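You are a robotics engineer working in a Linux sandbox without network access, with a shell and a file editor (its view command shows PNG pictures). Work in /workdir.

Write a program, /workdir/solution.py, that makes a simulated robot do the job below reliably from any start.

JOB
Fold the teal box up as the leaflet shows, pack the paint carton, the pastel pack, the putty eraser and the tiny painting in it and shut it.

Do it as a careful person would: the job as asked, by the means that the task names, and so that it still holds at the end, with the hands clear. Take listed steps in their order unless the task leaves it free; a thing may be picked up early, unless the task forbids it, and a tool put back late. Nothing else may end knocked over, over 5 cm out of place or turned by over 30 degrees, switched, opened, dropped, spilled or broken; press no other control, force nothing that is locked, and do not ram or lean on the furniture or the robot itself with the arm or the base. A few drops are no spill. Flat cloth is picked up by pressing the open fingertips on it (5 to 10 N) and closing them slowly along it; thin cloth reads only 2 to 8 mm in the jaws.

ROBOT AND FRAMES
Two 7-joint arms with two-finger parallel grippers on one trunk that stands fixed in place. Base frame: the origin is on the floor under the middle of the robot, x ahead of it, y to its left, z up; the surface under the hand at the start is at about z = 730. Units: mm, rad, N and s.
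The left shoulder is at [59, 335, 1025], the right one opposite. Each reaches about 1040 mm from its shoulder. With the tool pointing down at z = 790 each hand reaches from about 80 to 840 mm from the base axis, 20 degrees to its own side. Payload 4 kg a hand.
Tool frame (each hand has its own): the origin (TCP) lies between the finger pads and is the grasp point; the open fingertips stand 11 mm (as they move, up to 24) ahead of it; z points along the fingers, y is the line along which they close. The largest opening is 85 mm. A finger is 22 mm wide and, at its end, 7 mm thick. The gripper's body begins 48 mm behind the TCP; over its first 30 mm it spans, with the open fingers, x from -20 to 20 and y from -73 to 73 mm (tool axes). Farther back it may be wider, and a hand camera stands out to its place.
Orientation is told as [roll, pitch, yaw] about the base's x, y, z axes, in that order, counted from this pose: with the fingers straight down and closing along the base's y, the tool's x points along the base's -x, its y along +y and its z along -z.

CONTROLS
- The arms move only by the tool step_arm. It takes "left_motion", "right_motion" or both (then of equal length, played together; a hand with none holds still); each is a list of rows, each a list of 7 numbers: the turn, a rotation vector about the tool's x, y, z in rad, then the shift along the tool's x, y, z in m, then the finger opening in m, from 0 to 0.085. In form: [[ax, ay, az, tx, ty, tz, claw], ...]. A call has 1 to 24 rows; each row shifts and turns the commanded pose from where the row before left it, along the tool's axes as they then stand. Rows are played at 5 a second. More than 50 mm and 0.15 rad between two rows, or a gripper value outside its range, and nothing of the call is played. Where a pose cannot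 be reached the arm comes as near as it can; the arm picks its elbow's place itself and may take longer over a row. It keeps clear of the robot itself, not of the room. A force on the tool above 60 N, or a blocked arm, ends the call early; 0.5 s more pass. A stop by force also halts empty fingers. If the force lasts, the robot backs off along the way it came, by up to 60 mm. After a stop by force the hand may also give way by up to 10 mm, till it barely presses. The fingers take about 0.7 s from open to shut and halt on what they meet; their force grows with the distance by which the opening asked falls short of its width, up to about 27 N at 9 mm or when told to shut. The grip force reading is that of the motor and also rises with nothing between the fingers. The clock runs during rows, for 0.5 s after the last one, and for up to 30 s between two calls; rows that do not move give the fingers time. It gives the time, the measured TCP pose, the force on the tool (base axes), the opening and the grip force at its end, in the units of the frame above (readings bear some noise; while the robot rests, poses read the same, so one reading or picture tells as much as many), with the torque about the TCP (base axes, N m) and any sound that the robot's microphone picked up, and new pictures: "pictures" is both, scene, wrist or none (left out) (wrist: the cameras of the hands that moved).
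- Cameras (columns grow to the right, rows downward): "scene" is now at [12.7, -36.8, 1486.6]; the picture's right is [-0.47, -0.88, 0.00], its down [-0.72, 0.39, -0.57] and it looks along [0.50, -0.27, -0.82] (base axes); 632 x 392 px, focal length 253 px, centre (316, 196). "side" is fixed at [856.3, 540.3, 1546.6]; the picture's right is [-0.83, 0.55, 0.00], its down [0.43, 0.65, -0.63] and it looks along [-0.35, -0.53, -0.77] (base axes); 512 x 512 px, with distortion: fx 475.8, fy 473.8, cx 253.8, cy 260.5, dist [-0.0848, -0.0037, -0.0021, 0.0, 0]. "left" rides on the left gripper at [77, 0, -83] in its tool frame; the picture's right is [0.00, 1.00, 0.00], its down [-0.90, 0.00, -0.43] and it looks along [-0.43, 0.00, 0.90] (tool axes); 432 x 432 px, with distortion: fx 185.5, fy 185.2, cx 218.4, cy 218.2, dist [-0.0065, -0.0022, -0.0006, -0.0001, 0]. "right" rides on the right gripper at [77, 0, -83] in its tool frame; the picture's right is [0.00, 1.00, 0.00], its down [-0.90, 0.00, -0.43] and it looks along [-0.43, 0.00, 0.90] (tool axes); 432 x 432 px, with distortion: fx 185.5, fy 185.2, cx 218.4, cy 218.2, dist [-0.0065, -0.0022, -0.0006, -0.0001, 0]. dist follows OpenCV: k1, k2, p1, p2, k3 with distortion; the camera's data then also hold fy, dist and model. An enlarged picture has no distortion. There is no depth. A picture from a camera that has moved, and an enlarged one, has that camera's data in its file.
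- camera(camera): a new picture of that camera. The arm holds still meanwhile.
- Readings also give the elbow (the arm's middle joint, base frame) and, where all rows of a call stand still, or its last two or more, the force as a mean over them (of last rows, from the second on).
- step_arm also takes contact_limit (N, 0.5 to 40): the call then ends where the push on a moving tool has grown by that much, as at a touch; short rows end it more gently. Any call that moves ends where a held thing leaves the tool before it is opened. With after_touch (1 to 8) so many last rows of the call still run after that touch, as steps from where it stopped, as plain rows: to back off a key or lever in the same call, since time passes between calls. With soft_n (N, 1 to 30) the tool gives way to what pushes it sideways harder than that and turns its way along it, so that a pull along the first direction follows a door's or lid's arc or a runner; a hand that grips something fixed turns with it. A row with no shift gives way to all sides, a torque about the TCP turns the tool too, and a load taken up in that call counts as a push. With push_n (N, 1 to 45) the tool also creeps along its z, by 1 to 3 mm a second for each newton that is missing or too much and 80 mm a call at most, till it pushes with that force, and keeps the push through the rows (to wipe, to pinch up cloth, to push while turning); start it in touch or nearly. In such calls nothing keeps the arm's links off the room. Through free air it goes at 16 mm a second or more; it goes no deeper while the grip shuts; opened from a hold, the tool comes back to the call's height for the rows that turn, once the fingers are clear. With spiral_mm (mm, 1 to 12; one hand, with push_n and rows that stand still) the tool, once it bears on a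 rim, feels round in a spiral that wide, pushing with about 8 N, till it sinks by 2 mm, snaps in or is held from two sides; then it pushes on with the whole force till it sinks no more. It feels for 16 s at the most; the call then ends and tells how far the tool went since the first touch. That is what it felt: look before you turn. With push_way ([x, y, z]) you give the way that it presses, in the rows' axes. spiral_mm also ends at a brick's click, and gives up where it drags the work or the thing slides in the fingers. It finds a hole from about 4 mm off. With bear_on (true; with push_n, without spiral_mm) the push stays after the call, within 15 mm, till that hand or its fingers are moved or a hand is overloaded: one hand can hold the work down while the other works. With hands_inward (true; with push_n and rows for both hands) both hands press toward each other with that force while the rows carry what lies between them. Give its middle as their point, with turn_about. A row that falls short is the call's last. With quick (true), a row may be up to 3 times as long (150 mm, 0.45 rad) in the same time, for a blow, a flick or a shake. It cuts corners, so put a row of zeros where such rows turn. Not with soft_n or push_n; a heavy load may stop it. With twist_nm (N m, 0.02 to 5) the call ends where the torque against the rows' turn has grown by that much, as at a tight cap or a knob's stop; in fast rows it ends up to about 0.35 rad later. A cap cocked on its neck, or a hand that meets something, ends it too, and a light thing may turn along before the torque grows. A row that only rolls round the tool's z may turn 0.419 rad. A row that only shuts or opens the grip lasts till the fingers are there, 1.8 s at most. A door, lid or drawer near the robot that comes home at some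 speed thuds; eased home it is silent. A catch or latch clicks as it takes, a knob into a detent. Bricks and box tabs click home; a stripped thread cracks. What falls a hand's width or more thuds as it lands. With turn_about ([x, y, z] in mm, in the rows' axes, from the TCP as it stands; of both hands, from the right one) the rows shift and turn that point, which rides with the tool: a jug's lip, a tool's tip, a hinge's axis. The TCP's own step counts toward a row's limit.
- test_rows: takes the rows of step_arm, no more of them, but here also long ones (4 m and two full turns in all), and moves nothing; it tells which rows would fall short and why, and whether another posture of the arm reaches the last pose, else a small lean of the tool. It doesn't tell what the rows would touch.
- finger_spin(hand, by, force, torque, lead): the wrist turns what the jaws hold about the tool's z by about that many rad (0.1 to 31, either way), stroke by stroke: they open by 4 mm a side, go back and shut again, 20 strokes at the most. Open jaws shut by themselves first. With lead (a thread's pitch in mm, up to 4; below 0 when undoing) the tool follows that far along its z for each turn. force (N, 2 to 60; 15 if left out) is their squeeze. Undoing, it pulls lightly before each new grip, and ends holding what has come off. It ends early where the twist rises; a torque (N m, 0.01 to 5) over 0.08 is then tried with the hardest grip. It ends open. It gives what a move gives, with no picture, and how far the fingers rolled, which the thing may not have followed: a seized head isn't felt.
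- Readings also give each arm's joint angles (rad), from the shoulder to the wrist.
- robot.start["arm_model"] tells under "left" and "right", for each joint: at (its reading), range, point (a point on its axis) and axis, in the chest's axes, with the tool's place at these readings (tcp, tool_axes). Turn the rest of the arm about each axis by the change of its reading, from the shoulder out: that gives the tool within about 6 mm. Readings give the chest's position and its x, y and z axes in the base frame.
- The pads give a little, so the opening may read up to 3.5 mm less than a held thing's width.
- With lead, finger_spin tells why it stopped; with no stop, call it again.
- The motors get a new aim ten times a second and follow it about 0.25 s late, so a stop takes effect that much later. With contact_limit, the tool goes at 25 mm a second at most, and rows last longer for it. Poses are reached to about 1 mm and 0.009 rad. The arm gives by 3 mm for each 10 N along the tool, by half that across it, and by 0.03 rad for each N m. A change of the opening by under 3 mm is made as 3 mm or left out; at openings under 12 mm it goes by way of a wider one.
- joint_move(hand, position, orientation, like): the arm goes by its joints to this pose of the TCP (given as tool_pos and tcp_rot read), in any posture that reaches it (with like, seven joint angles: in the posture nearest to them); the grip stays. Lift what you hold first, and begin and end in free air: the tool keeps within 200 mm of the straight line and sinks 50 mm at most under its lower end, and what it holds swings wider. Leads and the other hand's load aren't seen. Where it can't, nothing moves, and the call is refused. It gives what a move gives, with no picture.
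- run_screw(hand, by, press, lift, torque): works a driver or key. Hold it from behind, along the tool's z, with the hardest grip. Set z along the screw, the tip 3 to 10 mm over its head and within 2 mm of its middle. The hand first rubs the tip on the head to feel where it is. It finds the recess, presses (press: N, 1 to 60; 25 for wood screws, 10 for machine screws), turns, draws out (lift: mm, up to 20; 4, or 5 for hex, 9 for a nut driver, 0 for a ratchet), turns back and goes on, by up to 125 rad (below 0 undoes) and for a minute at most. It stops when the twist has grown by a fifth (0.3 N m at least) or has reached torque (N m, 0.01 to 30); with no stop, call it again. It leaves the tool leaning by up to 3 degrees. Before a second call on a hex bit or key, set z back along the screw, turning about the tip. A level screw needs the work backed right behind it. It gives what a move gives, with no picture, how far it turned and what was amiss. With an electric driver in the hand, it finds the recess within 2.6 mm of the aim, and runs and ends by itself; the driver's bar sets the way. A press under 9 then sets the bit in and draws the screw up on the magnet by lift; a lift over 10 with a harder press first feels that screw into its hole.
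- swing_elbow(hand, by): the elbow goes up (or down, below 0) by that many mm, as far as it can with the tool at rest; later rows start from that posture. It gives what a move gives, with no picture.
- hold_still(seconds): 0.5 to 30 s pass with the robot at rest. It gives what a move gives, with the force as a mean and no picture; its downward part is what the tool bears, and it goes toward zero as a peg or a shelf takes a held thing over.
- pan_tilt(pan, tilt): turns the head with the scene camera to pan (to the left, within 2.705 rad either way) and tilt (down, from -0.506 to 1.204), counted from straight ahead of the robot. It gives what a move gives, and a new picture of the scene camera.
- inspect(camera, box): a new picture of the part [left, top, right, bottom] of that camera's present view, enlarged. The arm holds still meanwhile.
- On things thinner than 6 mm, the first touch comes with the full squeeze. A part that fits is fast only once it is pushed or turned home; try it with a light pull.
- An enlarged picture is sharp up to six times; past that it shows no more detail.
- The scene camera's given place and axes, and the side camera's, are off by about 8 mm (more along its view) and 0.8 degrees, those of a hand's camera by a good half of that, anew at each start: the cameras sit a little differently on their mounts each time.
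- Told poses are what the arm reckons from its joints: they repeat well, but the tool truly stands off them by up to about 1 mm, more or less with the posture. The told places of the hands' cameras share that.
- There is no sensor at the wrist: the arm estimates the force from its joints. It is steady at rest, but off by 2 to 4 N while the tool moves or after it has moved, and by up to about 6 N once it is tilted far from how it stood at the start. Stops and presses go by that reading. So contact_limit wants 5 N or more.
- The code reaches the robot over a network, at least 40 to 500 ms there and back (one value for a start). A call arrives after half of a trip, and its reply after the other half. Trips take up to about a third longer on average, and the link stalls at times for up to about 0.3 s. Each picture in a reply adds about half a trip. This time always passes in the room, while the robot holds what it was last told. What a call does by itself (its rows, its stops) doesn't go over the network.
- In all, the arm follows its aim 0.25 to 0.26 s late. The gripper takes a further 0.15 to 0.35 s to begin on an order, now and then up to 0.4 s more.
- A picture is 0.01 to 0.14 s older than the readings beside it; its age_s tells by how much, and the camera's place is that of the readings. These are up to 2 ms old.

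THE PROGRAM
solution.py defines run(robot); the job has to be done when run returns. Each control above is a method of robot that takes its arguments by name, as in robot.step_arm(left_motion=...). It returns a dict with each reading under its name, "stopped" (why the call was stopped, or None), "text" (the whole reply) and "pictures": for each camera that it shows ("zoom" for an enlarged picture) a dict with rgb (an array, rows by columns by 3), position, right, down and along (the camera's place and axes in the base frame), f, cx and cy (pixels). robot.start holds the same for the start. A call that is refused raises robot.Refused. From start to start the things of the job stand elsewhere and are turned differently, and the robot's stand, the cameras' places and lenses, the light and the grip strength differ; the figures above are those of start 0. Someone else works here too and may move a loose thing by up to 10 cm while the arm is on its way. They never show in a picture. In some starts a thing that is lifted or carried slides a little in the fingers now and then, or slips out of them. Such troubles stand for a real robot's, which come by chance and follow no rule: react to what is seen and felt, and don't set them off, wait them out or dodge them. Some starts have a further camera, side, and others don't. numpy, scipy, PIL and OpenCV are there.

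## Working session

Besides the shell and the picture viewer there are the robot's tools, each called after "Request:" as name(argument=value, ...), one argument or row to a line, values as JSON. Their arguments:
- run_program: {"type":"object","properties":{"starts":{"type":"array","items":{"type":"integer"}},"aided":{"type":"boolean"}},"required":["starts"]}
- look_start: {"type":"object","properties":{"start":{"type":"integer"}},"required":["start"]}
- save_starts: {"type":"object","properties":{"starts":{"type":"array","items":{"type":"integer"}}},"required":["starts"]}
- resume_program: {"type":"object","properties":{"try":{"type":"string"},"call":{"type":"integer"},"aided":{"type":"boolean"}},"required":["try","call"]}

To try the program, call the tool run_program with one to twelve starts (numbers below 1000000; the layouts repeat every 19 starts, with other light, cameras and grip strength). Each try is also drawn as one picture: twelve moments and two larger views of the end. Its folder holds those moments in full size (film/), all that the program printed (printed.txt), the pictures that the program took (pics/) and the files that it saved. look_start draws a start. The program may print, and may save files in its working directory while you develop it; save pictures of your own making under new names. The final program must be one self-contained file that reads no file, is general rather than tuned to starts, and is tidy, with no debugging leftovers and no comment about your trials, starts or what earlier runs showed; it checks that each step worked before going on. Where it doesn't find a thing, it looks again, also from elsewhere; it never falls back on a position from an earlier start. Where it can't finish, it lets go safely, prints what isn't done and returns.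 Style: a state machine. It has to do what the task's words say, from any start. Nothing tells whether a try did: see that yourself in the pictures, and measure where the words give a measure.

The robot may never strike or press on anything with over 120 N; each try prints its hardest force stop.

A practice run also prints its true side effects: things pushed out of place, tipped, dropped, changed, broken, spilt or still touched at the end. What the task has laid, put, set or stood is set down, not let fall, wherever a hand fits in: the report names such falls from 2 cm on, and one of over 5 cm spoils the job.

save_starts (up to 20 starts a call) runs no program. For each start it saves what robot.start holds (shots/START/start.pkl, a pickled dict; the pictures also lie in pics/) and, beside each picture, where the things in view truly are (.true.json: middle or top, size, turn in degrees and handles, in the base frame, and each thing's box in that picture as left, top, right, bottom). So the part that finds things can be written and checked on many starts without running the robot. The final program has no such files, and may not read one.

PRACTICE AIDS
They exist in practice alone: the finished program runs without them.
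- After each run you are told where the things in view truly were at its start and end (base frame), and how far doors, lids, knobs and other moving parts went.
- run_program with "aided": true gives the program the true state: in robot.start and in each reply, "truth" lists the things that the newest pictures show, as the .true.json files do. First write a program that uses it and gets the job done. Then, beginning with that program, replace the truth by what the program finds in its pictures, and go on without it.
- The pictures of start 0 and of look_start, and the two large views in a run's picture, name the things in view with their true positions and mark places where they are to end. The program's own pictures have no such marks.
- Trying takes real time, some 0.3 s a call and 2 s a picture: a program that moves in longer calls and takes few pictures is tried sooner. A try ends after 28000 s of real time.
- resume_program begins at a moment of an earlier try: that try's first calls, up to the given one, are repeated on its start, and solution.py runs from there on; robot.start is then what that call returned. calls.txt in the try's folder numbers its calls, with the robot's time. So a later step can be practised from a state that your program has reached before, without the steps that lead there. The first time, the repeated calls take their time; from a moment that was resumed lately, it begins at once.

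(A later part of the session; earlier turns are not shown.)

```bash
cd /workdir; diff src_068/e_folder.py src/e_folder.py; cat dev/dry.py
```

```text
45,48d44
< def backed_off(pose, distance):
<     return pose._replace(p=pose.p - distance * pose.axes[:, 2])
< 
< 
54a51
>         self.lifts = Counter()
140c137,142
<         """Raise a flat panel by the friction of a fingertip that pushes against its edge."""
---
>         """Raise a flat panel by the friction of a fingertip that pushes against its edge.
> 
>         Each further attempt meets the edge at another slant, in case the finger rode over it.
>         """
>         axes = turn(Z, (0, 3, -3)[self.lifts[name] % 3]) @ axes
>         self.lifts[name] += 1
308c310,313
<     def leave_back(self):
---
>     def set_back(self):
>         """Keep the back wall up while its crease sets, and tip the lid so that it rests steeply."""
>         self.rig.go(L, self.behind_lid(on_lid(90, 30, 35)), step=5)
>         self.rig.wait(10)
317a323,329
>     def way_out(self, pose):
>         """From a wing, back along the fingers and then up, straightening the wrist."""
>         near = pose._replace(p=pose.p - 70 * pose.axes[:, 2])
>         high = Pose(vec(*near.p[:2], self.frame.origin[2] + 275), down(hand_yaw(L, pose.axes)),
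>                     pose.width)
>         return leaned(L, near), leaned(L, high)
> 
319,320c331,333
<         self.travel(L, leaned(L, backed_off(pose, 70)), 250)
<         self.rig.go(L, pose, step=15)
---
>         near, high = self.way_out(pose)
>         self.travel(L, high, 250)
>         self.rig.go(L, near, pose, step=15)
323,324c336
<         self.rig.go(L, leaned(L, backed_off(self.rig.aim[L], 70)), step=15)
<         self.rig.shift(L, (250 - self.tip_height(L)) * Z)
---
>         self.rig.go(L, *self.way_out(self.rig.aim[L]), step=15)
import sys,os,pickle,time
exec(''.join(open('/workdir/src/'+f).read() for f in sorted(os.listdir('/workdir/src'))))
np.set_printoptions(precision=2,suppress=True,linewidth=200)
st=pickle.load(open('/workdir/shots/0/start.pkl','rb'));AM=st['arm_model'];CH=np.array(st['chest position'])
M={h:{k:np.array(v,float) for k,v in AM[h].items() if k in('point','axis','at','range','tcp','tool_axes')} for h in (L,R)}
for m in M.values():
    m['axis']/=np.linalg.norm(m['axis'],axis=1,keepdims=True)
    m['K']=np.array([np.cross(np.eye(3),a) for a in m['axis']]);m['K2']=m['K']@m['K']
    u,_,v=np.linalg.svd(m['tool_axes'].T);m['T']=u@v
I3=np.eye(3)
def fk(h,q):
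    m=M[h];d=q-m['at'];r=I3+np.sin(d)[:,None,None]*m['K']+(1-np.cos(d))[:,None,None]*m['K2']
    Rm=I3;t=np.zeros(3);P=np.empty((7,3));A=np.empty((7,3))
    for i in range(7):
        p=m['point'][i];P[i]=Rm@p+t;A[i]=Rm@m['axis'][i];t=P[i]-Rm@r[i]@p;Rm=Rm@r[i]
    return Rm@m['tcp']+t+CH,Rm@m['T'],P+CH,A
def ik(h,q,p,Q,n=25):
    rg=M[h]['range'];q=np.array(q,float)
    for i in range(n):
        p0,Q0,P,A=fk(h,q);E=Q@Q0.T
        w=0.5*np.array([E[2,1]-E[1,2],E[0,2]-E[2,0],E[1,0]-E[0,1]]) if np.trace(E)>2.5 else Rotation.from_matrix(E).as_rotvec()
        e=np.concatenate([(p-p0)/1000,w*.3]);err=np.sqrt(e@e)*1000
        if err<0.5:break
        D=p0-P;J=np.vstack([np.array([A[:,1]*D[:,2]-A[:,2]*D[:,1],A[:,2]*D[:,0]-A[:,0]*D[:,2],A[:,0]*D[:,1]-A[:,1]*D[:,0]])/1000,A.T*.3])
        d=J.T@np.linalg.solve(J@J.T+1e-5*np.eye(6),e)
        stuck=((q<=rg[:,0])&(d<0))|((q>=rg[:,1])&(d>0))
        if stuck.any(): J[:,stuck]=0;d=J.T@np.linalg.solve(J@J.T+1e-4*np.eye(6),e)
        q=np.clip(q+d*min(1,.2/max(abs(d).max(),1e-9)),rg[:,0],rg[:,1])
    return q,err,P
def segd(a,b,c,d):
    t=np.linspace(0,1,9)[:,None];return np.linalg.norm((a+t*(b-a))[:,None]-(c+t*(d-c))[None],axis=2).min()
class Fake:
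    class Refused(Exception):pass
    def __init__(s):
        s.q={h:np.array(HOME_POSTURE[h]) for h in(L,R)};s.c={};s.w={L:85,R:85};s.bad={};s.P={};s.near={};s.elbow=0
        for h,y in((L,300),(R,-290)):
            s.c[h]=(vec(470,y,1000),down(90));s.q[h],_,s.P[h]=ik(h,s.q[h],*s.c[h],100)
        s.start=s.state()
    def state(s):
        d=dict(stopped=None,text='',time=0)
        for h in(L,R):
            d[h+'_tool_pos']=s.c[h][0];d[h+'_tcp_rot']=Rotation.from_matrix(s.c[h][1]@down(0).T).as_euler('xyz')
            d[h+'_width']=s.w[h]+(3 if s.tag()in('pinch','raise_front','turn_wing') else 18 if s.tag()=='take' else 0);d[h+'_wrist_force']=np.zeros(3)
        return d
    def tag(s,full=False):
        f=sys._getframe();names=[]
        while f:
            n=f.f_code.co_name;o=f.f_locals.get('self')
            if isinstance(o,(Folder,Packer,Job)) and n not in('step','follow','fold_flat'): names.append(n+(':'+''.join(w[0] for w in f.f_locals['name'].split()) if full and n in('lift','bend','swing_ear') else ''))
            f=f.f_back
        return '<'.join(names) if full else next((n for n in names if n!='travel'),'')
    def step_arm(s,**k):
        rows={h:k[h+'_motion'] for h in(L,R) if h+'_motion' in k}
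        for i in range(len(next(iter(rows.values())))):
            for h in rows:
                r=np.array(rows[h][i]);s.w[h]=r[6]*1000
                if not r[:6].any(): continue
                p,Q=s.c[h];s.c[h]=(p+Q@r[3:6]*1000,Q@Rotation.from_rotvec(r[:3]).as_matrix())
                s.q[h],e,s.P[h]=ik(h,s.q[h],*s.c[h]);rg=M[h]['range']
                if e>2:
                    t=h[0].upper()+' '+s.tag(True)+' j'+''.join(str(j+1) for j in range(7) if min(s.q[h][j]-rg[j,0],rg[j,1]-s.q[h][j])<1e-3);s.bad[t]=max(s.bad.get(t,0),e)
                s.elbow=min(s.elbow,s.P[R][3][1])
        return s.state()
    def hold_still(s,**k):return s.state()
    def joint_move(s,hand,position,orientation,like):
        s.c[hand]=(np.array(position),Rotation.from_euler('xyz',orientation).as_matrix()@down(0));s.q[hand],e,s.P[hand]=ik(hand,like,*s.c[hand],100)
        if e>2: s.bad['joint_move']=e
        return s.state()
def measure(s,v,name,lo,hi,_):
    a=s.box.angles;x=a[name]
    if 'ear' in name: x=-10 if hi<=0 else 86
    elif 'side' in name: x=(34 if x<20 else 86) if lo==0 else (84 if x<80 else 77)
    elif 'wing' in name: x=58 if x<20 else 93
    elif name=='front wall': x=40 if hi<70 else 89
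    elif name=='inner wall': x=40
    elif name=='flap': x=45
    elif name=='back wall': x=int(os.environ.get('BW',42))
    elif name=='lid': x=max(x,15)
    s.assume({name:x})
Eyes.view=lambda s,h:None;Eyes.track=lambda s,*a,**k:True;Eyes.measure=measure;Eyes.off_slot=lambda s,*a:0;Packer.check_grip=lambda s:None
if hasattr(Folder,'pinched'): Folder.pinched=lambda s:True
def pick(s):
    n=s.waiting()[0];s.eyes.things[n]=Frame(500,-300,20,730);t=THINGS[n];g=Grasp(t.grip_side,np.zeros(3),down(90-90*t.grip_side+180*t.grip_side))
    s.packer.take(n,g);return 'put'
Job.pick=pick
def dry(x,y,yaw):
    r=Fake();j=Job(r);j.eyes.box=Box(Frame(x,y,yaw,730));state='sides';j.eyes.room=Room.__new__(Room);j.eyes.room.from_tall=np.full(CELLS.shape[:2],99.)
    while state!='done': state=j.step(state)
    return r
def line(a):
    r=dry(*a);return f'{a} el{r.elbow:.0f} '+'; '.join(f'{k} {v:.0f}' for k,v in r.bad.items())
if __name__=='__main__':
    from multiprocessing import Pool
    with Pool(2) as p:
        for l in p.imap(line,eval(sys.argv[1])): print(l[:int(sys.argv[2]) if len(sys.argv)>2 else 400],flush=True)
```

```bash
cd /workdir; cat src/a_rig.py src/b_model.py
```

```text
"""Fold the teal box, pack the four art things in it and shut it.

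The wrist cameras find the blank, the things and the free room on the table.
The blank is slid to a place that both arms reach and folded in the leaflet's
order: one hand holds it down while the other bends each crease well past its
angle, since card springs back. Every step is checked in a picture and done
again where it fell short.

Units are mm, degrees and newtons. The box frame has its origin on the table
under the middle of the floor, u toward the right side and v toward the lid.
"""
import re
from collections import Counter, namedtuple
from contextlib import suppress

import cv2
import numpy as np
from scipy import ndimage, optimize
from scipy.spatial.transform import Rotation

L, R = "left", "right"
X, Y, Z = np.eye(3)
Pose = namedtuple("Pose", "p axes width")


class GiveUp(Exception):
    """The job cannot be carried on."""


class Jam(Exception):
    """A move was stopped by force or fell short."""


class Slip(Exception):
    """A carried thing left the fingers."""


# ---------------------------------------------------------------- geometry

def vec(*values):
    return np.array(values, float)


def sin(angle):
    return np.sin(np.radians(angle))


def cos(angle):
    return np.cos(np.radians(angle))


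def wrap(angle, period=360):
    return (angle + period / 2) % period - period / 2


def turn(axis, angle):
    return Rotation.from_rotvec(axis / np.linalg.norm(axis) * np.radians(angle)).as_matrix()


def down(yaw):
    """Tool axes with the fingers down; at yaw 0 the camera is on the robot's side."""
    return turn(Z, yaw) @ np.diag([-1.0, 1.0, -1.0])


def tip_length(width):
    """How far the fingertips stand ahead of the TCP at this opening."""
    return 24 - 57.15 * (0.9957 - np.sqrt(1 - (width / 114.3 - 0.0924) ** 2))


FINGERS = np.array([(x, y * (7 if z > -7 else 12), z)
                    for x in (-11, 11) for y in (-1, 1) for z in np.arange(-40, 0.1, 0.5)])
FINGERTIPS = FINGERS[FINGERS[:, 2] == 0]
HAND_OUTLINE = np.array([(-52, -45, 0), (-52, 45, 0), (-20, -70, 0), (-20, 70, 0), (20, -70, 0),
                         (20, 70, 0), (95, -30, 0), (95, 30, 0)])


def lead(axes, way):
    """How far the shut fingertips stand out from their middle in a direction."""
    return (FINGERTIPS @ axes.T @ way).max()


class Frame:
    """A frame that lies flat on the table."""

    def __init__(self, x, y, yaw, z):
        self.origin = vec(x, y, z)
        self.yaw = yaw
        self.axes = turn(Z, yaw)

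    def to_base(self, points):
        return self.origin + np.asarray(points, float) @ self.axes.T

    def from_base(self, points):
        return (np.asarray(points, float) - self.origin) @ self.axes

    def moved(self, dx=0, dy=0, dyaw=0):
        x, y, z = self.origin
        return Frame(x + dx, y + dy, self.yaw + dyaw, z)

    def within(self, u, v, yaw):
        """Another flat frame, given in this one."""
        x, y, z = self.to_base((u, v, 0))
        return Frame(x, y, self.yaw + yaw, z)

    def tip(self, point, axes, width=0):
        """The pose that puts the middle of the fingertips at a point of this frame."""
        axes = self.axes @ axes
        return Pose(self.to_base(point) - axes[:, 2] * tip_length(width), axes, width)


# ---------------------------------------------------------------- the arms

SHOULDER = {L: vec(60, 335, 1025), R: vec(60, -335, 1025)}
YAW_RANGE = {L: (-70, 250), R: (20, 340)}
WRIST_LENGTH = 310
WRIST_RANGE = (258, 722)


def reach_margin(hand, pose):
    """By how much the wrist lies within the shell that it can reach."""
    wrist = pose.p - WRIST_LENGTH * pose.axes[:, 2]
    distance = np.linalg.norm(wrist - SHOULDER[hand])
    return min(distance - WRIST_RANGE[0], WRIST_RANGE[1] - distance)


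def leaned(hand, pose, axis=None, limit=25):
    """The pose, leaned about its fingertips as little as brings it within reach.

    Without an axis it leans toward the shoulder or away from it.
    """
    length = tip_length(pose.width)
    tip = pose.p + length * pose.axes[:, 2]
    axis = np.cross(Z, tip - SHOULDER[hand]) if axis is None else axis
    best = pose
    for lean in sorted(range(-limit, limit + 1), key=abs):
        axes = turn(axis, lean) @ pose.axes
        option = Pose(tip - length * axes[:, 2], axes, pose.width)
        if reach_margin(hand, option) > reach_margin(hand, best):
            best = option
        if reach_margin(hand, best) >= 0:
            break
    return best


def hand_yaw(hand, axes):
    """The tool's yaw, counted within the range of that hand's last joint."""
    middle = np.mean(YAW_RANGE[hand])
    return middle + wrap(np.degrees(np.arctan2(-axes[1, 0], -axes[0, 0])) - middle)


class Rig:
    """Both arms, driven by absolute poses."""

    def __init__(self, robot):
        self.robot = robot
        self.state = robot.start
        self.aim = {}
        self.carrying = False
        self.clicks = 0
        for hand in (L, R):
            self.aim[hand] = self.pose(hand)._replace(width=min(85, self.width(hand)))

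    def note(self, reply):
        self.state = reply
        self.clicks += "".join(re.findall("heard:.*", reply["text"])).count("click")

    def width(self, hand):
        return self.state[hand + "_width"]

    def force(self, hand):
        return np.array(self.state[hand + "_wrist_force"], float)

    def pose(self, hand):
        axes = Rotation.from_euler("xyz", self.state[hand + "_tcp_rot"]).as_matrix() @ down(0)
        return Pose(np.array(self.state[hand + "_tool_pos"], float), axes, self.width(hand))

    def fingertips(self, hand):
        pose = self.pose(hand)
        return pose.p + pose.axes[:, 2] * tip_length(pose.width)

    def sync(self, hand):
        """Take the measured pose for the commanded one."""
        self.aim[hand] = self.pose(hand)._replace(width=self.aim[hand].width)

    def subdivide(self, paths, step, swing):
        """Cut the paths of the hands into steps short enough for a row each."""
        last = {hand: self.aim[hand] for hand in paths}
        steps = []
        for goals in zip(*paths.values()):
            goals = dict(zip(paths, goals))
            spin = {h: Rotation.from_matrix(last[h].axes.T @ goals[h].axes).as_rotvec()
                    for h in paths}
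            need = max(max(np.linalg.norm(goals[h].p - last[h].p) / step,
                           np.degrees(np.linalg.norm(spin[h])) / swing) for h in paths)
            count = max(1, int(np.ceil(need - 1e-6)))
            for part in np.arange(1, count + 1) / count:
                steps.append({h: Pose(last[h].p + part * (goals[h].p - last[h].p),
                                      last[h].axes @ Rotation.from_rotvec(part * spin[h]).as_matrix(),
                                      goals[h].width) for h in paths})
            last = goals
        return steps

    def rows(self, hand, poses):
        rows, last = [], self.aim[hand]
        for pose in poses:
            spin = Rotation.from_matrix(last.axes.T @ pose.axes).as_rotvec()
            shift = last.axes.T @ (pose.p - last.p) / 1000
            rows.append([float(x) for x in (*spin, *shift, np.clip(pose.width, 0, 85) / 1000)])
            last = pose
        return rows

    def play(self, paths, step=40, swing=7.5, settle=1, **options):
        """Move the hands through their poses together. True if a touch ended the move."""
        steps = self.subdivide(paths, step, swing)
        steps += steps[-1:] * settle
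        while steps:
            batch, steps = steps[:24], steps[24:]
            motions = {h + "_motion": self.rows(h, [s[h] for s in batch]) for h in paths}
            self.note(self.robot.step_arm(**motions, **options))
            self.aim.update(batch[-1])
            stopped = self.state["stopped"] or ""
            short = re.search(r"out of reach.*?row (\d+).*?short by ([\d.]+)", self.state["text"])
            if stopped or short or "push_n" in options:
                for hand in paths:
                    self.sync(hand)
            if "as much as was asked" in stopped:
                return True
            if "left the tool" in stopped:
                if self.carrying:
                    self.carrying = False
                    raise Slip()
                row = re.search(r"row (\d+)", stopped)
                rest = batch[int(row[1]) - 1 if row else -1:]
            elif stopped or (short and float(short[2]) > 10):
                raise Jam(stopped or "a pose is out of reach")
            elif short:
                rest = batch[int(short[1]):]
            else:
                continue
            steps = self.subdivide({h: [s[h] for s in rest + steps] for h in paths}, step, swing)
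        return False

    def go(self, hand, *poses, **options):
        return self.play({hand: poses}, **options)

    def shift(self, hand, by, **options):
        aim = self.aim[hand]
        return self.go(hand, aim._replace(p=aim.p + by), **options)

    def grip(self, hand, width, settle=3):
        self.go(hand, self.aim[hand]._replace(width=width), settle=settle)

    def wait(self, seconds):
        self.note(self.robot.hold_still(seconds=seconds))

    def travel(self, hand, goal, height):
        """Go up to a height, across while turning the way the wrist can, and down."""
        self.sync(hand)
        start = self.aim[hand]
        above = [vec(*pose.p[:2], max(pose.p[2], height)) for pose in (start, goal)]
        yaws = [hand_yaw(hand, pose.axes) for pose in (start, goal)]
        path = [start._replace(p=above[0])]
        if abs(yaws[1] - yaws[0]) > 120:
            path.append(Pose(np.mean(above, axis=0), down(np.mean(yaws)), goal.width))
        path.append(goal._replace(p=above[1]))
        self.go(hand, *(leaned(hand, pose) for pose in path), goal)

    def take_posture(self, hand, pose, joints):
        """Go to a pose in free air, in the posture nearest to these joint angles."""
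        angles = Rotation.from_matrix(pose.axes @ down(0).T).as_euler("xyz")
        self.note(self.robot.joint_move(hand=hand, position=pose.p.tolist(),
                                        orientation=angles.tolist(), like=list(joints)))
        self.sync(hand)

    def picture(self, hand):
        return self.robot.camera(camera=hand)["pictures"][hand]

# ---------------------------------------------------------------- the box

BOARD = 3.0
Panel = namedtuple("Panel", "parent hinge out outline")
Edges = namedtuple("Edges", "points along outward owner")


def symmetric(*half):
    return [*half, *((-u, v) for u, v in reversed(half))]


def cut_panels():
    """Each panel's parent, a point of its crease, its way outward and its flat outline."""
    panels = {
        "floor": (None, (0, 0), (0, 1), symmetric((101.5, -81.6), (101.5, 81.5))),
        "front wall": ("floor", (0, -81.6), (0, -1), symmetric((103, -129.7), (103, -81.6))),
        "wall top": ("front wall", (0, -129.7), (0, -1),
                     symmetric((98.7, -136.5), (98.7, -129.7))),
        "inner wall": ("wall top", (0, -136.5), (0, -1),
                       symmetric((96.1, -182.3), (98.7, -136.5))),
        "back wall": ("floor", (0, 81.5), (0, 1), symmetric((103, 81.5), (103, 129.7))),
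        "lid": ("back wall", (0, 129.7), (0, 1), symmetric((97.5, 129.7), (97.5, 282.1))),
        "flap": ("lid", (0, 282.1), (0, 1), symmetric((93.4, 282.1), (80.5, 322.3))),
    }
    for side, s in (("left", -1), ("right", 1)):
        parts = {
            "side": ("floor", (101.5, 0), (1, 0),
                     [(101.5, -78.2), (149.5, -78.2), (149.5, 78.2), (101.5, 78.2)]),
            "front ear": (side + " side", (126, -78.2), (0, -1),
                          [(104.5, -138.3), (137.7, -138.3), (147.7, -118.3), (147.7, -78.2),
                           (104.5, -78.2)]),
            "back ear": (side + " side", (126, 78.2), (0, 1),
                         [(104.5, 78.2), (147.7, 78.2), (147.7, 113.3), (137.7, 133.3),
                          (104.5, 133.3)]),
            "wing": ("lid", (97.2, 205), (1, 0),
                     [(97.2, 135), (107, 138.5), (117, 147.2), (125.3, 157.3), (136.9, 180),
                      (136.9, 260.3), (97.2, 276.8)]),
            "tab": ("inner wall", (57, -182.3), (0, -1),
                    [(41, -185.3), (73, -185.3), (74, -182.3), (40, -182.3)]),
        }
        for part, (parent, hinge, out, outline) in parts.items():
            panels[side + " " + part] = (parent, (s * hinge[0], hinge[1]), (s * out[0], out[1]),
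                                         [(s * u, v) for u, v in outline[::s]])
    return {name: Panel(parent, vec(*hinge, BOARD / 2), vec(*out, 0), np.array(outline, float))
            for name, (parent, hinge, out, outline) in panels.items()}


PANELS = cut_panels()


def span(name):
    """How far a panel reaches out from its crease."""
    panel = PANELS[name]
    return ((panel.outline - panel.hinge[:2]) @ panel.out[:2]).max()


def family(names):
    """The numbers of these panels and of all that hang on them."""
    names = set(names)
    for name, panel in PANELS.items():
        if panel.parent in names:
            names.add(name)
    return [number for number, name in enumerate(PANELS) if name in names]


def inside(outline, points):
    """Which points lie within a convex outline that runs counterclockwise."""
    side = np.roll(outline, -1, axis=0) - outline
    to = points[:, None, :2] - outline
    return (side[:, 0] * to[..., 1] - side[:, 1] * to[..., 0] >= 0).all(axis=1)


def on_blank(points):
    return np.any([inside(panel.outline, points) for panel in PANELS.values()], axis=0)


def panel_edges(spacing=5):
    """Points along the edges of the flat panels, in the middle of the board."""
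    rows = []
    for index, panel in enumerate(PANELS.values()):
        for a, b in zip(panel.outline, np.roll(panel.outline, -1, axis=0)):
            length = np.linalg.norm(b - a)
            du, dv = (b - a) / length
            count = int(length / spacing)
            for part in (np.arange(count) + 0.5) / max(count, 1):
                rows.append([*(a + part * (b - a)), BOARD / 2, du, dv, 0, dv, -du, 0, index])
    rows = np.array(rows)
    return Edges(rows[:, :3], rows[:, 3:6], rows[:, 6:9], rows[:, 9].astype(int))


EDGES = panel_edges()
CUT = ~on_blank(EDGES.points + 0.5 * EDGES.outward)
GRID = np.stack(np.meshgrid(np.arange(-168, 170, 16), np.arange(-200, 345, 16), BOARD / 2),
                axis=-1).reshape(-1, 3)


class Box:
    """Where the box lies and how far each crease is bent."""

    def __init__(self, frame, angles=None):
        self.frame = frame
        self.angles = {**dict.fromkeys(PANELS, 0.0), **(angles or {})}
        self.placing = {None: (frame.axes, frame.origin)}
        for name, panel in PANELS.items():
            axes, origin = self.placing[panel.parent]
            bend = turn(np.cross(panel.out, Z), self.angles[name])
            self.placing[name] = (axes @ bend, origin + axes @ (panel.hinge - bend @ panel.hinge))

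    def bent(self, angles):
        return Box(self.frame, {**self.angles, **angles})

    def placed(self, frame):
        return Box(frame, self.angles)

    def to_base(self, name, points):
        axes, origin = self.placing[name]
        return origin + np.asarray(points, float) @ axes.T

    def tip(self, name, point, axes, width):
        """The pose with the middle of the fingertips at a point of a panel, told as if flat."""
        axes = self.placing[name][0] @ axes
        return Pose(self.to_base(name, point) - axes[:, 2] * tip_length(width), axes, width)

    def face_edges(self, eye):
        """The edges in the base frame, on the face of each panel that the eye sees."""
        axes, origin = (np.array(x)[EDGES.owner] for x in zip(*map(self.placing.get, PANELS)))
        points, along, outward = (np.einsum("nij,nj->ni", axes, x) for x in EDGES[:3])
        points += origin
        normal = axes[:, :, 2]
        facing = np.sign(np.sum(normal * (eye - points), axis=1, keepdims=True))
        return Edges(points + normal * facing * BOARD / 2, along, outward, EDGES.owner)

    def crossings(self, eye, points):
        """For each panel, where the rays from the eye through the points meet it.

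        The result is a share of the way to the point, or infinite for a miss.
        """
        shares = []
        for name, panel in PANELS.items():
            axes, origin = self.placing[name]
            start, ray = (eye - origin) @ axes, (points - eye) @ axes
            share = (BOARD / 2 - start[2]) / np.where(np.abs(ray[:, 2]) < 1e-9, 1e-9, ray[:, 2])
            hit = inside(panel.outline, start + share[:, None] * ray) & (share > 0)
            shares.append(np.where(hit, share, np.inf))
        return np.array(shares)

    def surface(self):
        """Points spread over all the panels, in the base frame."""
        return np.vstack([self.to_base(name, GRID[inside(panel.outline, GRID)])
                          for name, panel in PANELS.items()])
```

```bash
cd /workdir; cat src/f_job.py
```

```text
# ---------------------------------------------------------------- the job

TABLE_HEIGHT = 730
HOME_POSTURE = {L: (-0.15, 0.31, -0.54, 1.42, 0.16, 1.45, 1.18),
                R: (0.78, 0.33, 0.86, 1.48, -0.27, 1.42, -1.5)}
FRONT_POSTURE = (0.92, 0.65, 0.6, 1.7, -0.55, 1.0, -0.04)
SEARCH_POINTS = (vec(560, -150, 1000), vec(650, -360, 990), vec(430, -330, 990))
ABOVE_BOX = (R, 0, -30)
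MOST_VISITS = {"survey": 5, "place": 8, "sides": 12, "front_ears": 12, "front_wall": 9,
               "roll": 4, "tabs": 6, "back_ears": 7, "flap": 6, "back_wall": 5, "wing_room": 3,
               "wings": 12, "pack": 30, "search": 8, "pick": 40, "put": 25, "shut": 4,
               "recover": 10}
RESTART = {"roll": "tabs", "pick": "pack", "put": "pack"}
PLAIN = 0.5
KEPT_SHARE = 0.645
UPRIGHT = 76
WINGS = ("right wing", "left wing")
RAISED = {"back wall": (0, 90), "lid": (0, 40)}
LOCKED_FRONT = dict.fromkeys(("left side", "right side", "left front ear", "right front ear",
                              "front wall", "wall top", "inner wall"), 89.5)
SPRUNG_FRONT = {"front wall": 52, "wall top": 40, "inner wall": 68}
SPRUNG_BACK = {"back wall": 42, "lid": 15}


class Eyes:
    """What the wrist cameras have made out so far."""

    def __init__(self, rig):
        self.rig = rig
        self.mounts = {L: np.zeros(6), R: np.zeros(6)}
        self.casts = {L: np.zeros(2), R: np.zeros(2)}
        self.box = Box(Frame(470, 30, 0, TABLE_HEIGHT))
        self.things = {}
        self.room = None

    def view(self, hand):
        return View(self.rig.picture(hand), self.rig.pose(hand), self.mounts[hand],
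                    self.casts[hand])

    def assume(self, angles):
        self.box = self.box.bent(angles)

    def calibrate(self, views, box):
        """Fit the blank and, afresh, the way the cameras sit. Returns how well it fits."""
        for mount in self.mounts.values():
            mount[:] = 0
        self.box, share = fit_frame(views, box, list(self.mounts.values()))
        return share

    def find_blank(self, views):
        """Find the flat blank, whichever way it is turned. Returns how well it fits."""
        height = self.box.frame.origin[2]
        guesses = [search_box(views, Box(Frame(470, 30, yaw, height)), 200, 40)
                   for yaw in (0, 90, 180, 270)]
        return self.calibrate(views, max(guesses, key=lambda box: self.calibrate(views, box)))

    def track(self, view, unknown=()):
        """Update the place of the box if the picture shows it plainly. Returns how well it fits."""
        def fits(box):
            return [fit_frame([view], box, unknown=names) for names in {(), tuple(unknown)}]

        options = fits(self.box)
        if max(share for _, share in options) < 0.7:
            options += fits(search_box([view], self.box, 120, 30))
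        box, share = max(options, key=lambda fit: fit[1])
        if share > PLAIN:
            self.box = box
        return share

    def measure(self, view, name, low, high, unknown):
        """Measure a crease, paying no heed to other end panels whose angle is unknown."""
        ends = [other for other in unknown if other != name and len(family([other])) == 1]
        self.assume({name: measure_crease(view, self.box, name, low, high, ends)})

    def spot(self, views, name, least):
        """Look for a thing all over the table. True if it fits somewhere at least that well."""
        cells = CELLS + Z * self.box.frame.origin[2]
        frame, fit = max((find_thing(view, THINGS[name], cells) for view in views),
                         key=lambda found: found[1])
        if fit > least:
            self.things[name] = frame
        return fit > least

    def slot(self, name):
        return self.box.frame.within(*THINGS[name].slot)

    def spare_place(self, name):
        """A place before the box, as far from the other things as may be."""
        places = [self.box.frame.within(u, -160, THINGS[name].slot[2]) for u in (0, -50, 50)]
        gaps = [min([110, *(distance_from(frame, THINGS[other].size, place.origin)
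                            for other, frame in self.things.items())]) for place in places]
        return places[np.argmax(gaps)]

    def off_slot(self, view, name):
        """How far a thing sticks out of its slot."""
        thing, slot = THINGS[name], self.slot(name)
        frame, fit = fit_thing(view, thing, slot)
        if fit < 0.25:
            return np.inf
        self.things[name] = frame
        return distance_from(slot, thing.size, frame.to_base(rim(thing.size)[0])).max()


class Job:
    """The states of the job. Each does one step, looks at the result and names the next state."""

    def __init__(self, robot):
        self.rig = Rig(robot)
        self.eyes = Eyes(self.rig)
        self.folder = Folder(self.rig, self.eyes)
        self.packer = Packer(self.rig, self.eyes)
        self.visits = Counter()
        self.interrupted = None
        self.holding = None
        self.viewpoint = None
        self.moving = {}
        self.bend_to = {}
        self.packed = []
        self.slack = Counter()

    @property
    def angles(self):
        return self.eyes.box.angles

    def step(self, state):
        """Carry out a state and return the next one."""
        self.visits[state] += 1
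        if self.visits[state] > MOST_VISITS[state]:
            raise GiveUp(f"the step '{state}' keeps failing")
        try:
            return getattr(self, state)()
        except Slip:
            self.eyes.things[self.packer.name] = self.packer.under_hand()
            return "pack"
        except (Jam, self.rig.robot.Refused):
            if state != "recover":
                self.interrupted = state
            return "recover"

    def recover(self):
        """After a move that was stopped, take the hands off and see how the box stands."""
        if self.rig.carrying:
            return "put"
        self.hands_off()
        if self.viewpoint is None:
            return "survey"
        self.go_home()
        self.look()
        return RESTART.get(self.interrupted, self.interrupted)

    def hands_off(self):
        """Set down what is carried and draw both hands back, the one that holds the box last."""
        if self.rig.carrying:
            with suppress(Jam, Slip, self.rig.robot.Refused):
                self.rig.shift(R, -120 * Z, step=5, contact_limit=6)
            self.rig.carrying = False
        order = (R, L) if self.holding and self.holding[0] == L else (L, R)
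        self.holding = None
        for hand in order:
            with suppress(Jam, self.rig.robot.Refused):
                self.folder.withdraw(hand)

    def go_home(self):
        """Bring both arms into their plain postures, high over the table."""
        rig, high = self.rig, self.eyes.box.frame.origin[2] + 350
        for hand in (L, R):
            with suppress(Jam):
                rig.shift(hand, (high - rig.aim[hand].p[2]) * Z)
            rig.grip(hand, 85, settle=0)
        for hand, y in ((R, -290), (L, 300)):
            rig.take_posture(hand, Pose(vec(470, y, high), down(90), 85), HOME_POSTURE[hand])

    def look(self, viewpoint=None):
        """Find the box from a hand above it, and measure the creases that were being moved."""
        self.viewpoint = hand, u, v = viewpoint or self.viewpoint
        yaw, way = (0, 1) if hand == L else (180, -1)
        lowest = 310 if hand == L and self.angles["back wall"] > 15 else 235
        for aside, higher in ((0, 0), (50, 55), (110, 85)):
            pose = self.folder.at((u + 57 * way, v + aside * way, lowest + higher), down(yaw), 85)
            far = np.linalg.norm((self.rig.aim[hand].p - self.eyes.box.frame.origin)[:2]) > 300
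            self.folder.travel(hand, leaned(hand, pose), OVER_ALL if far else 180)
            view = self.eyes.view(hand)
            # A box that is held down stays where it was, so less of it needs to show.
            if self.eyes.track(view, self.moving) > (0.3 if self.holding else PLAIN):
                for name, limits in self.moving.items():
                    self.eyes.measure(view, name, *limits, self.moving)
                self.moving = {}
                return view
        raise GiveUp("the box cannot be made out")

    def park(self, hand):
        """Take a hand out of the other one's way."""
        offset, yaw = ((0, 400, 270), 45) if hand == L else ((0, -270, 210), 90)
        pose = Pose(self.eyes.box.frame.origin + offset, down(yaw), 85)
        self.folder.travel(hand, leaned(hand, pose), 130)

    def hold(self, hand, point, width, force, seen_from):
        """Have one hand hold the box down at a point, and the other see where it then lies."""
        if self.holding != (hand, point):
            self.let_go()
            self.park(hand)
            self.look((R if hand == L else L, 0, seen_from))
            self.holding = (hand, point)
            self.folder.hold(hand, point, FROM_FRONT if hand == R else FROM_BACK, width, force)
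            self.look()

    def let_go(self):
        if self.holding:
            hand, self.holding = self.holding[0], None
            self.folder.release(hand)
            self.park(hand)

    def overbend(self, name, first, most):
        """How far to bend a crease: the farther, the more it sprang back the last time."""
        if name in self.bend_to and self.angles[name] > 55:
            first = self.bend_to[name] + (92 - self.angles[name]) / KEPT_SHARE
        self.bend_to[name] = min(first, most)
        return self.bend_to[name]

    def survey(self):
        """Find the blank, feel the table's height, calibrate the cameras and map the table."""
        rig, eyes = self.rig, self.eyes
        x = 470 + (0, 60, -50)[(self.visits["survey"] - 1) % 3]
        high = eyes.box.frame.origin[2] + 350

        def over(y, lean=0):
            return Pose(vec(x, y, high), turn(X, lean) @ down(90), 85)

        self.go_home()
        views = []
        for left, right in ((over(420), over(-320, -10)), (over(230), over(-50))):
            rig.play({L: [left], R: [right]}, settle=2)
            views += [eyes.view(L), eyes.view(R)]
        rig.go(R, over(-290))
        if eyes.find_blank(views) < 0.6:
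            return "survey"

        self.folder.travel(L, self.folder.at((0, 40, 25), down(90)), 200)
        if not rig.shift(L, -50 * Z, settle=0, contact_limit=5):
            return "survey"
        x0, y0, _ = eyes.box.frame.origin
        eyes.box = Box(Frame(x0, y0, eyes.box.frame.yaw, rig.fingertips(L)[2] - BOARD))

        middle = eyes.box.frame.to_base(BLANK_MIDDLE)
        for hand, rest, stations in ((L, 380, ((90, 200), (0, 270), (180, 310))),
                                     (R, -290, ((90, 200), (180, 310), (270, 270)))):
            target = middle + Y * np.sign(rest) * 50
            for yaw, height in stations:
                pose = Pose(target + Z * height - 65 * down(yaw)[:, 0], down(yaw), 85)
                rig.travel(hand, leaned(hand, pose), middle[2] + 240)
                views.append(eyes.view(hand))
            rig.travel(hand, over(rest), middle[2] + 240)
        if eyes.calibrate(views, eyes.box) < 0.7:
            return "survey"
        for name in THINGS:
            eyes.spot(views[1:4:2], name, 0.2)
        eyes.room = Room(views, eyes.box, eyes.things)
        return "place"

    def place(self):
        """Slide the blank to where there is room to fold it."""
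        room, frame = self.eyes.room, self.eyes.box.frame
        goal = room.work_place(frame.origin[2])
        if np.linalg.norm(goal.origin - frame.origin) < 8 and abs(wrap(goal.yaw - frame.yaw)) < 2:
            return "sides"
        contacts, frames = room.best_hold(room.way(frame, goal))
        self.folder.slide(contacts, frames)
        self.eyes.box = self.eyes.box.placed(frames[-1])
        self.rig.travel(R, Pose(vec(470, -290, frame.origin[2] + 250), down(90), 85), 0)
        middle = frames[-1].to_base(BLANK_MIDDLE)
        self.rig.travel(L, leaned(L, Pose(middle + vec(0, 65, 300), down(90), 85)), 0)
        return "place" if self.eyes.track(self.eyes.view(L)) > PLAIN else "survey"

    def fold_side(self, name):
        """Raise a side off the table or, if it is raised, bend it on."""
        panel, folder = PANELS[name], self.folder
        far = panel.out[0] > 0
        self.hold(R, (-55 if far else 35, 0), 50, 42, 80)
        start = panel.hinge + panel.out * (span(name) + 17)
        axes = folder.within_reach(L, start, down(90 if far else 0))
        if self.angles[name] < 20:
            self.moving = {name: (0, 70)}
            folder.lift(L, name, axes, 75)
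        else:
            ears = [key for key, other in PANELS.items() if other.parent == name]
            self.moving = {name: (0, 115), **dict.fromkeys(ears, (-40, 0))}
            folder.bend(L, name, axes, self.angles[name] - 12, self.overbend(name, 147, 156), 12)
        self.look()

    def sides(self):
        for name in ("right side", "left side"):
            if self.angles[name] < 78:
                self.fold_side(name)
                return "sides"
        return "front_ears"

    def front_ears(self):
        self.hold(L, (0, 50), 85, 40, 0)
        for side, ear in (("right side", "right front ear"), ("left side", "left front ear")):
            if self.angles[ear] > 78 and self.angles[side] > 79:
                continue
            axes = self.folder.within_reach(R, 1.5 * PANELS[side].hinge + 40 * Z, down(90))
            if self.angles[ear] <= 78:
                self.moving = {side: (50, 110), ear: (-40, 120)}
                self.folder.swing_ear(R, ear, down(90), self.overbend(ear, 152, 165))
                self.eyes.assume({ear: 86})
                self.look()
            # The swing of the ear forces its side outward.
            if self.angles[side] < 84:
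                self.moving = {side: (50, 110)}
                self.folder.bend(R, side, axes, 55, 95, 5)
                self.look()
            return "front_ears"
        return "front_wall"

    def face_front(self):
        """Hold the box with the left hand and bring the right one before it, elbow inward."""
        self.hold(L, (0, 50), 85, 40, 0)
        ready = self.folder.at((0, -190, 130), down(180))
        self.folder.travel(R, ready)
        self.rig.take_posture(R, ready, FRONT_POSTURE)

    def front_wall(self):
        """Raise the inner wall off the table, and draw the front wall up by it."""
        if self.angles["front wall"] >= 20:
            return "roll"
        self.face_front()
        if self.angles["inner wall"] < 25:
            self.moving = {"inner wall": (0, 100)}
            self.folder.lift(R, "inner wall", down(180), 95)
        else:
            self.moving = {"front wall": (0, 60), "inner wall": (0, 90)}
            if self.folder.raise_front():
                self.moving["front wall"] = (22, 60)
        self.look()
        return "front_wall"

    def roll(self):
        """Roll the front wall over the ears and bring its tabs into their slots."""
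        self.face_front()
        self.moving = {"front wall": (22, 95)}
        self.rig.clicks = 0
        if self.folder.roll_front():
            self.folder.seat_front()
            self.holding = None
            self.park(L)
        else:
            self.folder.withdraw(R)
        return "tabs"

    def front_locked(self):
        """See whether the front wall stands by itself."""
        self.eyes.assume(LOCKED_FRONT)
        self.moving = {"front wall": (22, 95)}
        self.look()
        locked = self.angles["front wall"] > UPRIGHT
        self.eyes.assume(LOCKED_FRONT if locked else SPRUNG_FRONT)
        return locked

    def tabs(self):
        """Press the wall top level, and over each tab too unless both were heard to click."""
        if not self.front_locked():
            return "roll"
        for u in (0,) if self.rig.clicks >= 2 else (-57, 57, 0):
            self.folder.press_front(u)
        return "back_ears" if self.front_locked() else "roll"

    def back_ears(self):
        self.hold(R, (0, -25), 85, 40, 150)
        for name in ("right back ear", "left back ear"):
            if self.angles[name] < 75:
                self.moving = {name: (-40, 120)}
                axes = self.folder.within_reach(L, (-130, 115, 14), down(0))
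                self.folder.swing_ear(L, name, axes, self.overbend(name, 152, 165))
                self.look()
                return "back_ears"
        return "flap"

    def flap(self):
        if self.angles["flap"] > 30:
            return "back_wall"
        self.hold(R, (0, 215), 70, 34, 295)
        self.moving = {"flap": (0, 90)}
        self.folder.lift(L, "flap", down(0), 90)
        self.look()
        return "flap"

    def back_wall(self):
        if self.angles["back wall"] > 18:
            return "wing_room"
        self.hold(R, (0, -25), 85, 30, 150)
        self.moving, self.viewpoint = RAISED, ABOVE_BOX
        self.folder.raise_back()
        self.folder.push_back()
        self.folder.set_back()
        self.eyes.assume(SPRUNG_BACK)
        self.park(L)
        self.let_go()
        self.look()
        return "back_wall"

    def wing_room(self):
        """Slide the box along until the left hand can reach round both wings."""
        def moved(distance):
            return self.eyes.box.placed(self.eyes.box.frame.within(0, distance, 0))

        def reach(box):
            return min(reach_margin(L, wing_pinch(box, wing, 0)) for wing in WINGS)

        self.eyes.assume(SPRUNG_BACK)
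        distance = max(range(0, 211, 10), key=lambda x: min(0, reach(moved(x))))
        if distance:
            self.folder.push_along(distance)
            self.eyes.box = moved(distance)
        self.moving = {"back wall": (20, 60)}
        return "wings"

    def wings(self):
        """Turn each wing of the raised lid half in, then squeeze it on so that it stays."""
        for wing in WINGS:
            if self.angles[wing] < 81:
                self.hold(R, (0, -25), 85, 40, 150)
                if self.angles[wing] < 42:
                    self.moving = {"back wall": (20, 60), wing: (0, 75)}
                    self.folder.turn_wing(wing)
                else:
                    self.moving = {"back wall": (20, 60), wing: (44, 115)}
                    self.folder.clamp_wing(wing, self.overbend(wing, 154, 161))
                self.look()
                return "wings"
        self.park(L)
        self.let_go()
        return "pack"

    def waiting(self):
        return [name for name in THINGS if name not in self.packed]

    def pack(self):
        """See which of the things that were set down lie where they should."""
        self.moving = RAISED
        view = self.look(ABOVE_BOX)
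        self.packed = [name for name in self.packed
                       if self.eyes.off_slot(view, name) < self.slack[name]]
        return "pick" if self.waiting() else "shut"

    def search(self):
        """Look for the next thing from several places over the table and the box."""
        eyes, views = self.eyes, []
        aside = vec(*(40 * ray(110 * self.visits["search"])), 0)
        for point in (eyes.box.frame.to_base((57, -30, 235)), *SEARCH_POINTS):
            self.rig.travel(R, leaned(R, Pose(point + aside, down(180), 85)), point[2])
            views.append(eyes.view(R))
        return "pick" if eyes.spot(views, self.waiting()[0], 0.2) else "search"

    def pick(self):
        eyes, (name, *others) = self.eyes, self.waiting()
        if name not in eyes.things:
            return "search"
        view = self.packer.hover(name, eyes.room.best_grasp(name, eyes.things, eyes.box))
        expected = eyes.things.pop(name)
        for other in others:
            eyes.spot([view], other, 0.65)
        if not eyes.spot([view], name, 0.5):
            return "search"
        if np.linalg.norm(eyes.things[name].origin - expected.origin) > 25:
            return "pick"
        grasp = eyes.room.best_grasp(name, eyes.things, eyes.box)
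        return "put" if self.packer.take(name, grasp) else "pack"

    def put(self):
        """Set the thing in its slot or, held the wrong way or finding no room, before the box."""
        eyes, packer, name = self.eyes, self.packer, self.packer.name
        eyes.things.pop(name, None)
        slot, spare = eyes.slot(name), eyes.spare_place(name)
        packer.carry(spare)
        if packer.side == THINGS[name].grip_side:
            packer.check_grip()
            self.rig.go(R, *(packer.over(x, OVER_WALLS) for x in (spare, slot)), step=25, settle=2)
            if packer.set_down(slot):
                self.packed.append(name)
                self.slack[name] += 10
                return "pack"
            packer.carry(spare)
        return "pack" if packer.set_down(spare) else "put"

    def shut(self):
        folder = self.folder
        self.moving = {"back wall": (20, 92), "lid": (0, 95)}
        folder.back_front()
        folder.push_back()
        folder.roll_lid()
        folder.leave_front()
        self.eyes.assume({"back wall": 90, "lid": 68})
        self.moving = {"lid": (40, 90)}
        self.look((R, 0, -150))
        self.moving = {"back wall": (20, 92), "lid": (0, 95)}
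        folder.tuck_flap()
        folder.press_lid()
        self.park(L)
        self.eyes.assume({"back wall": 88, "lid": 92, "flap": 86})
        self.moving = {"lid": (0, 95)}
        self.look((R, 150, 0))
        self.park(R)
        return "done" if self.angles["lid"] > 85 else "shut"

    def undone(self):
        steps = [] if self.visits["pack"] else ["folding the box"]
        return [*steps, *("packing the " + name for name in self.waiting()), "shutting the box"]


def run(robot):
    job = Job(robot)
    state = "survey"
    try:
        while state != "done":
            state = job.step(state)
    except GiveUp as reason:
        job.hands_off()
        print(f"Stopped because {reason}. Not done: {', '.join(job.undone())}.")
```

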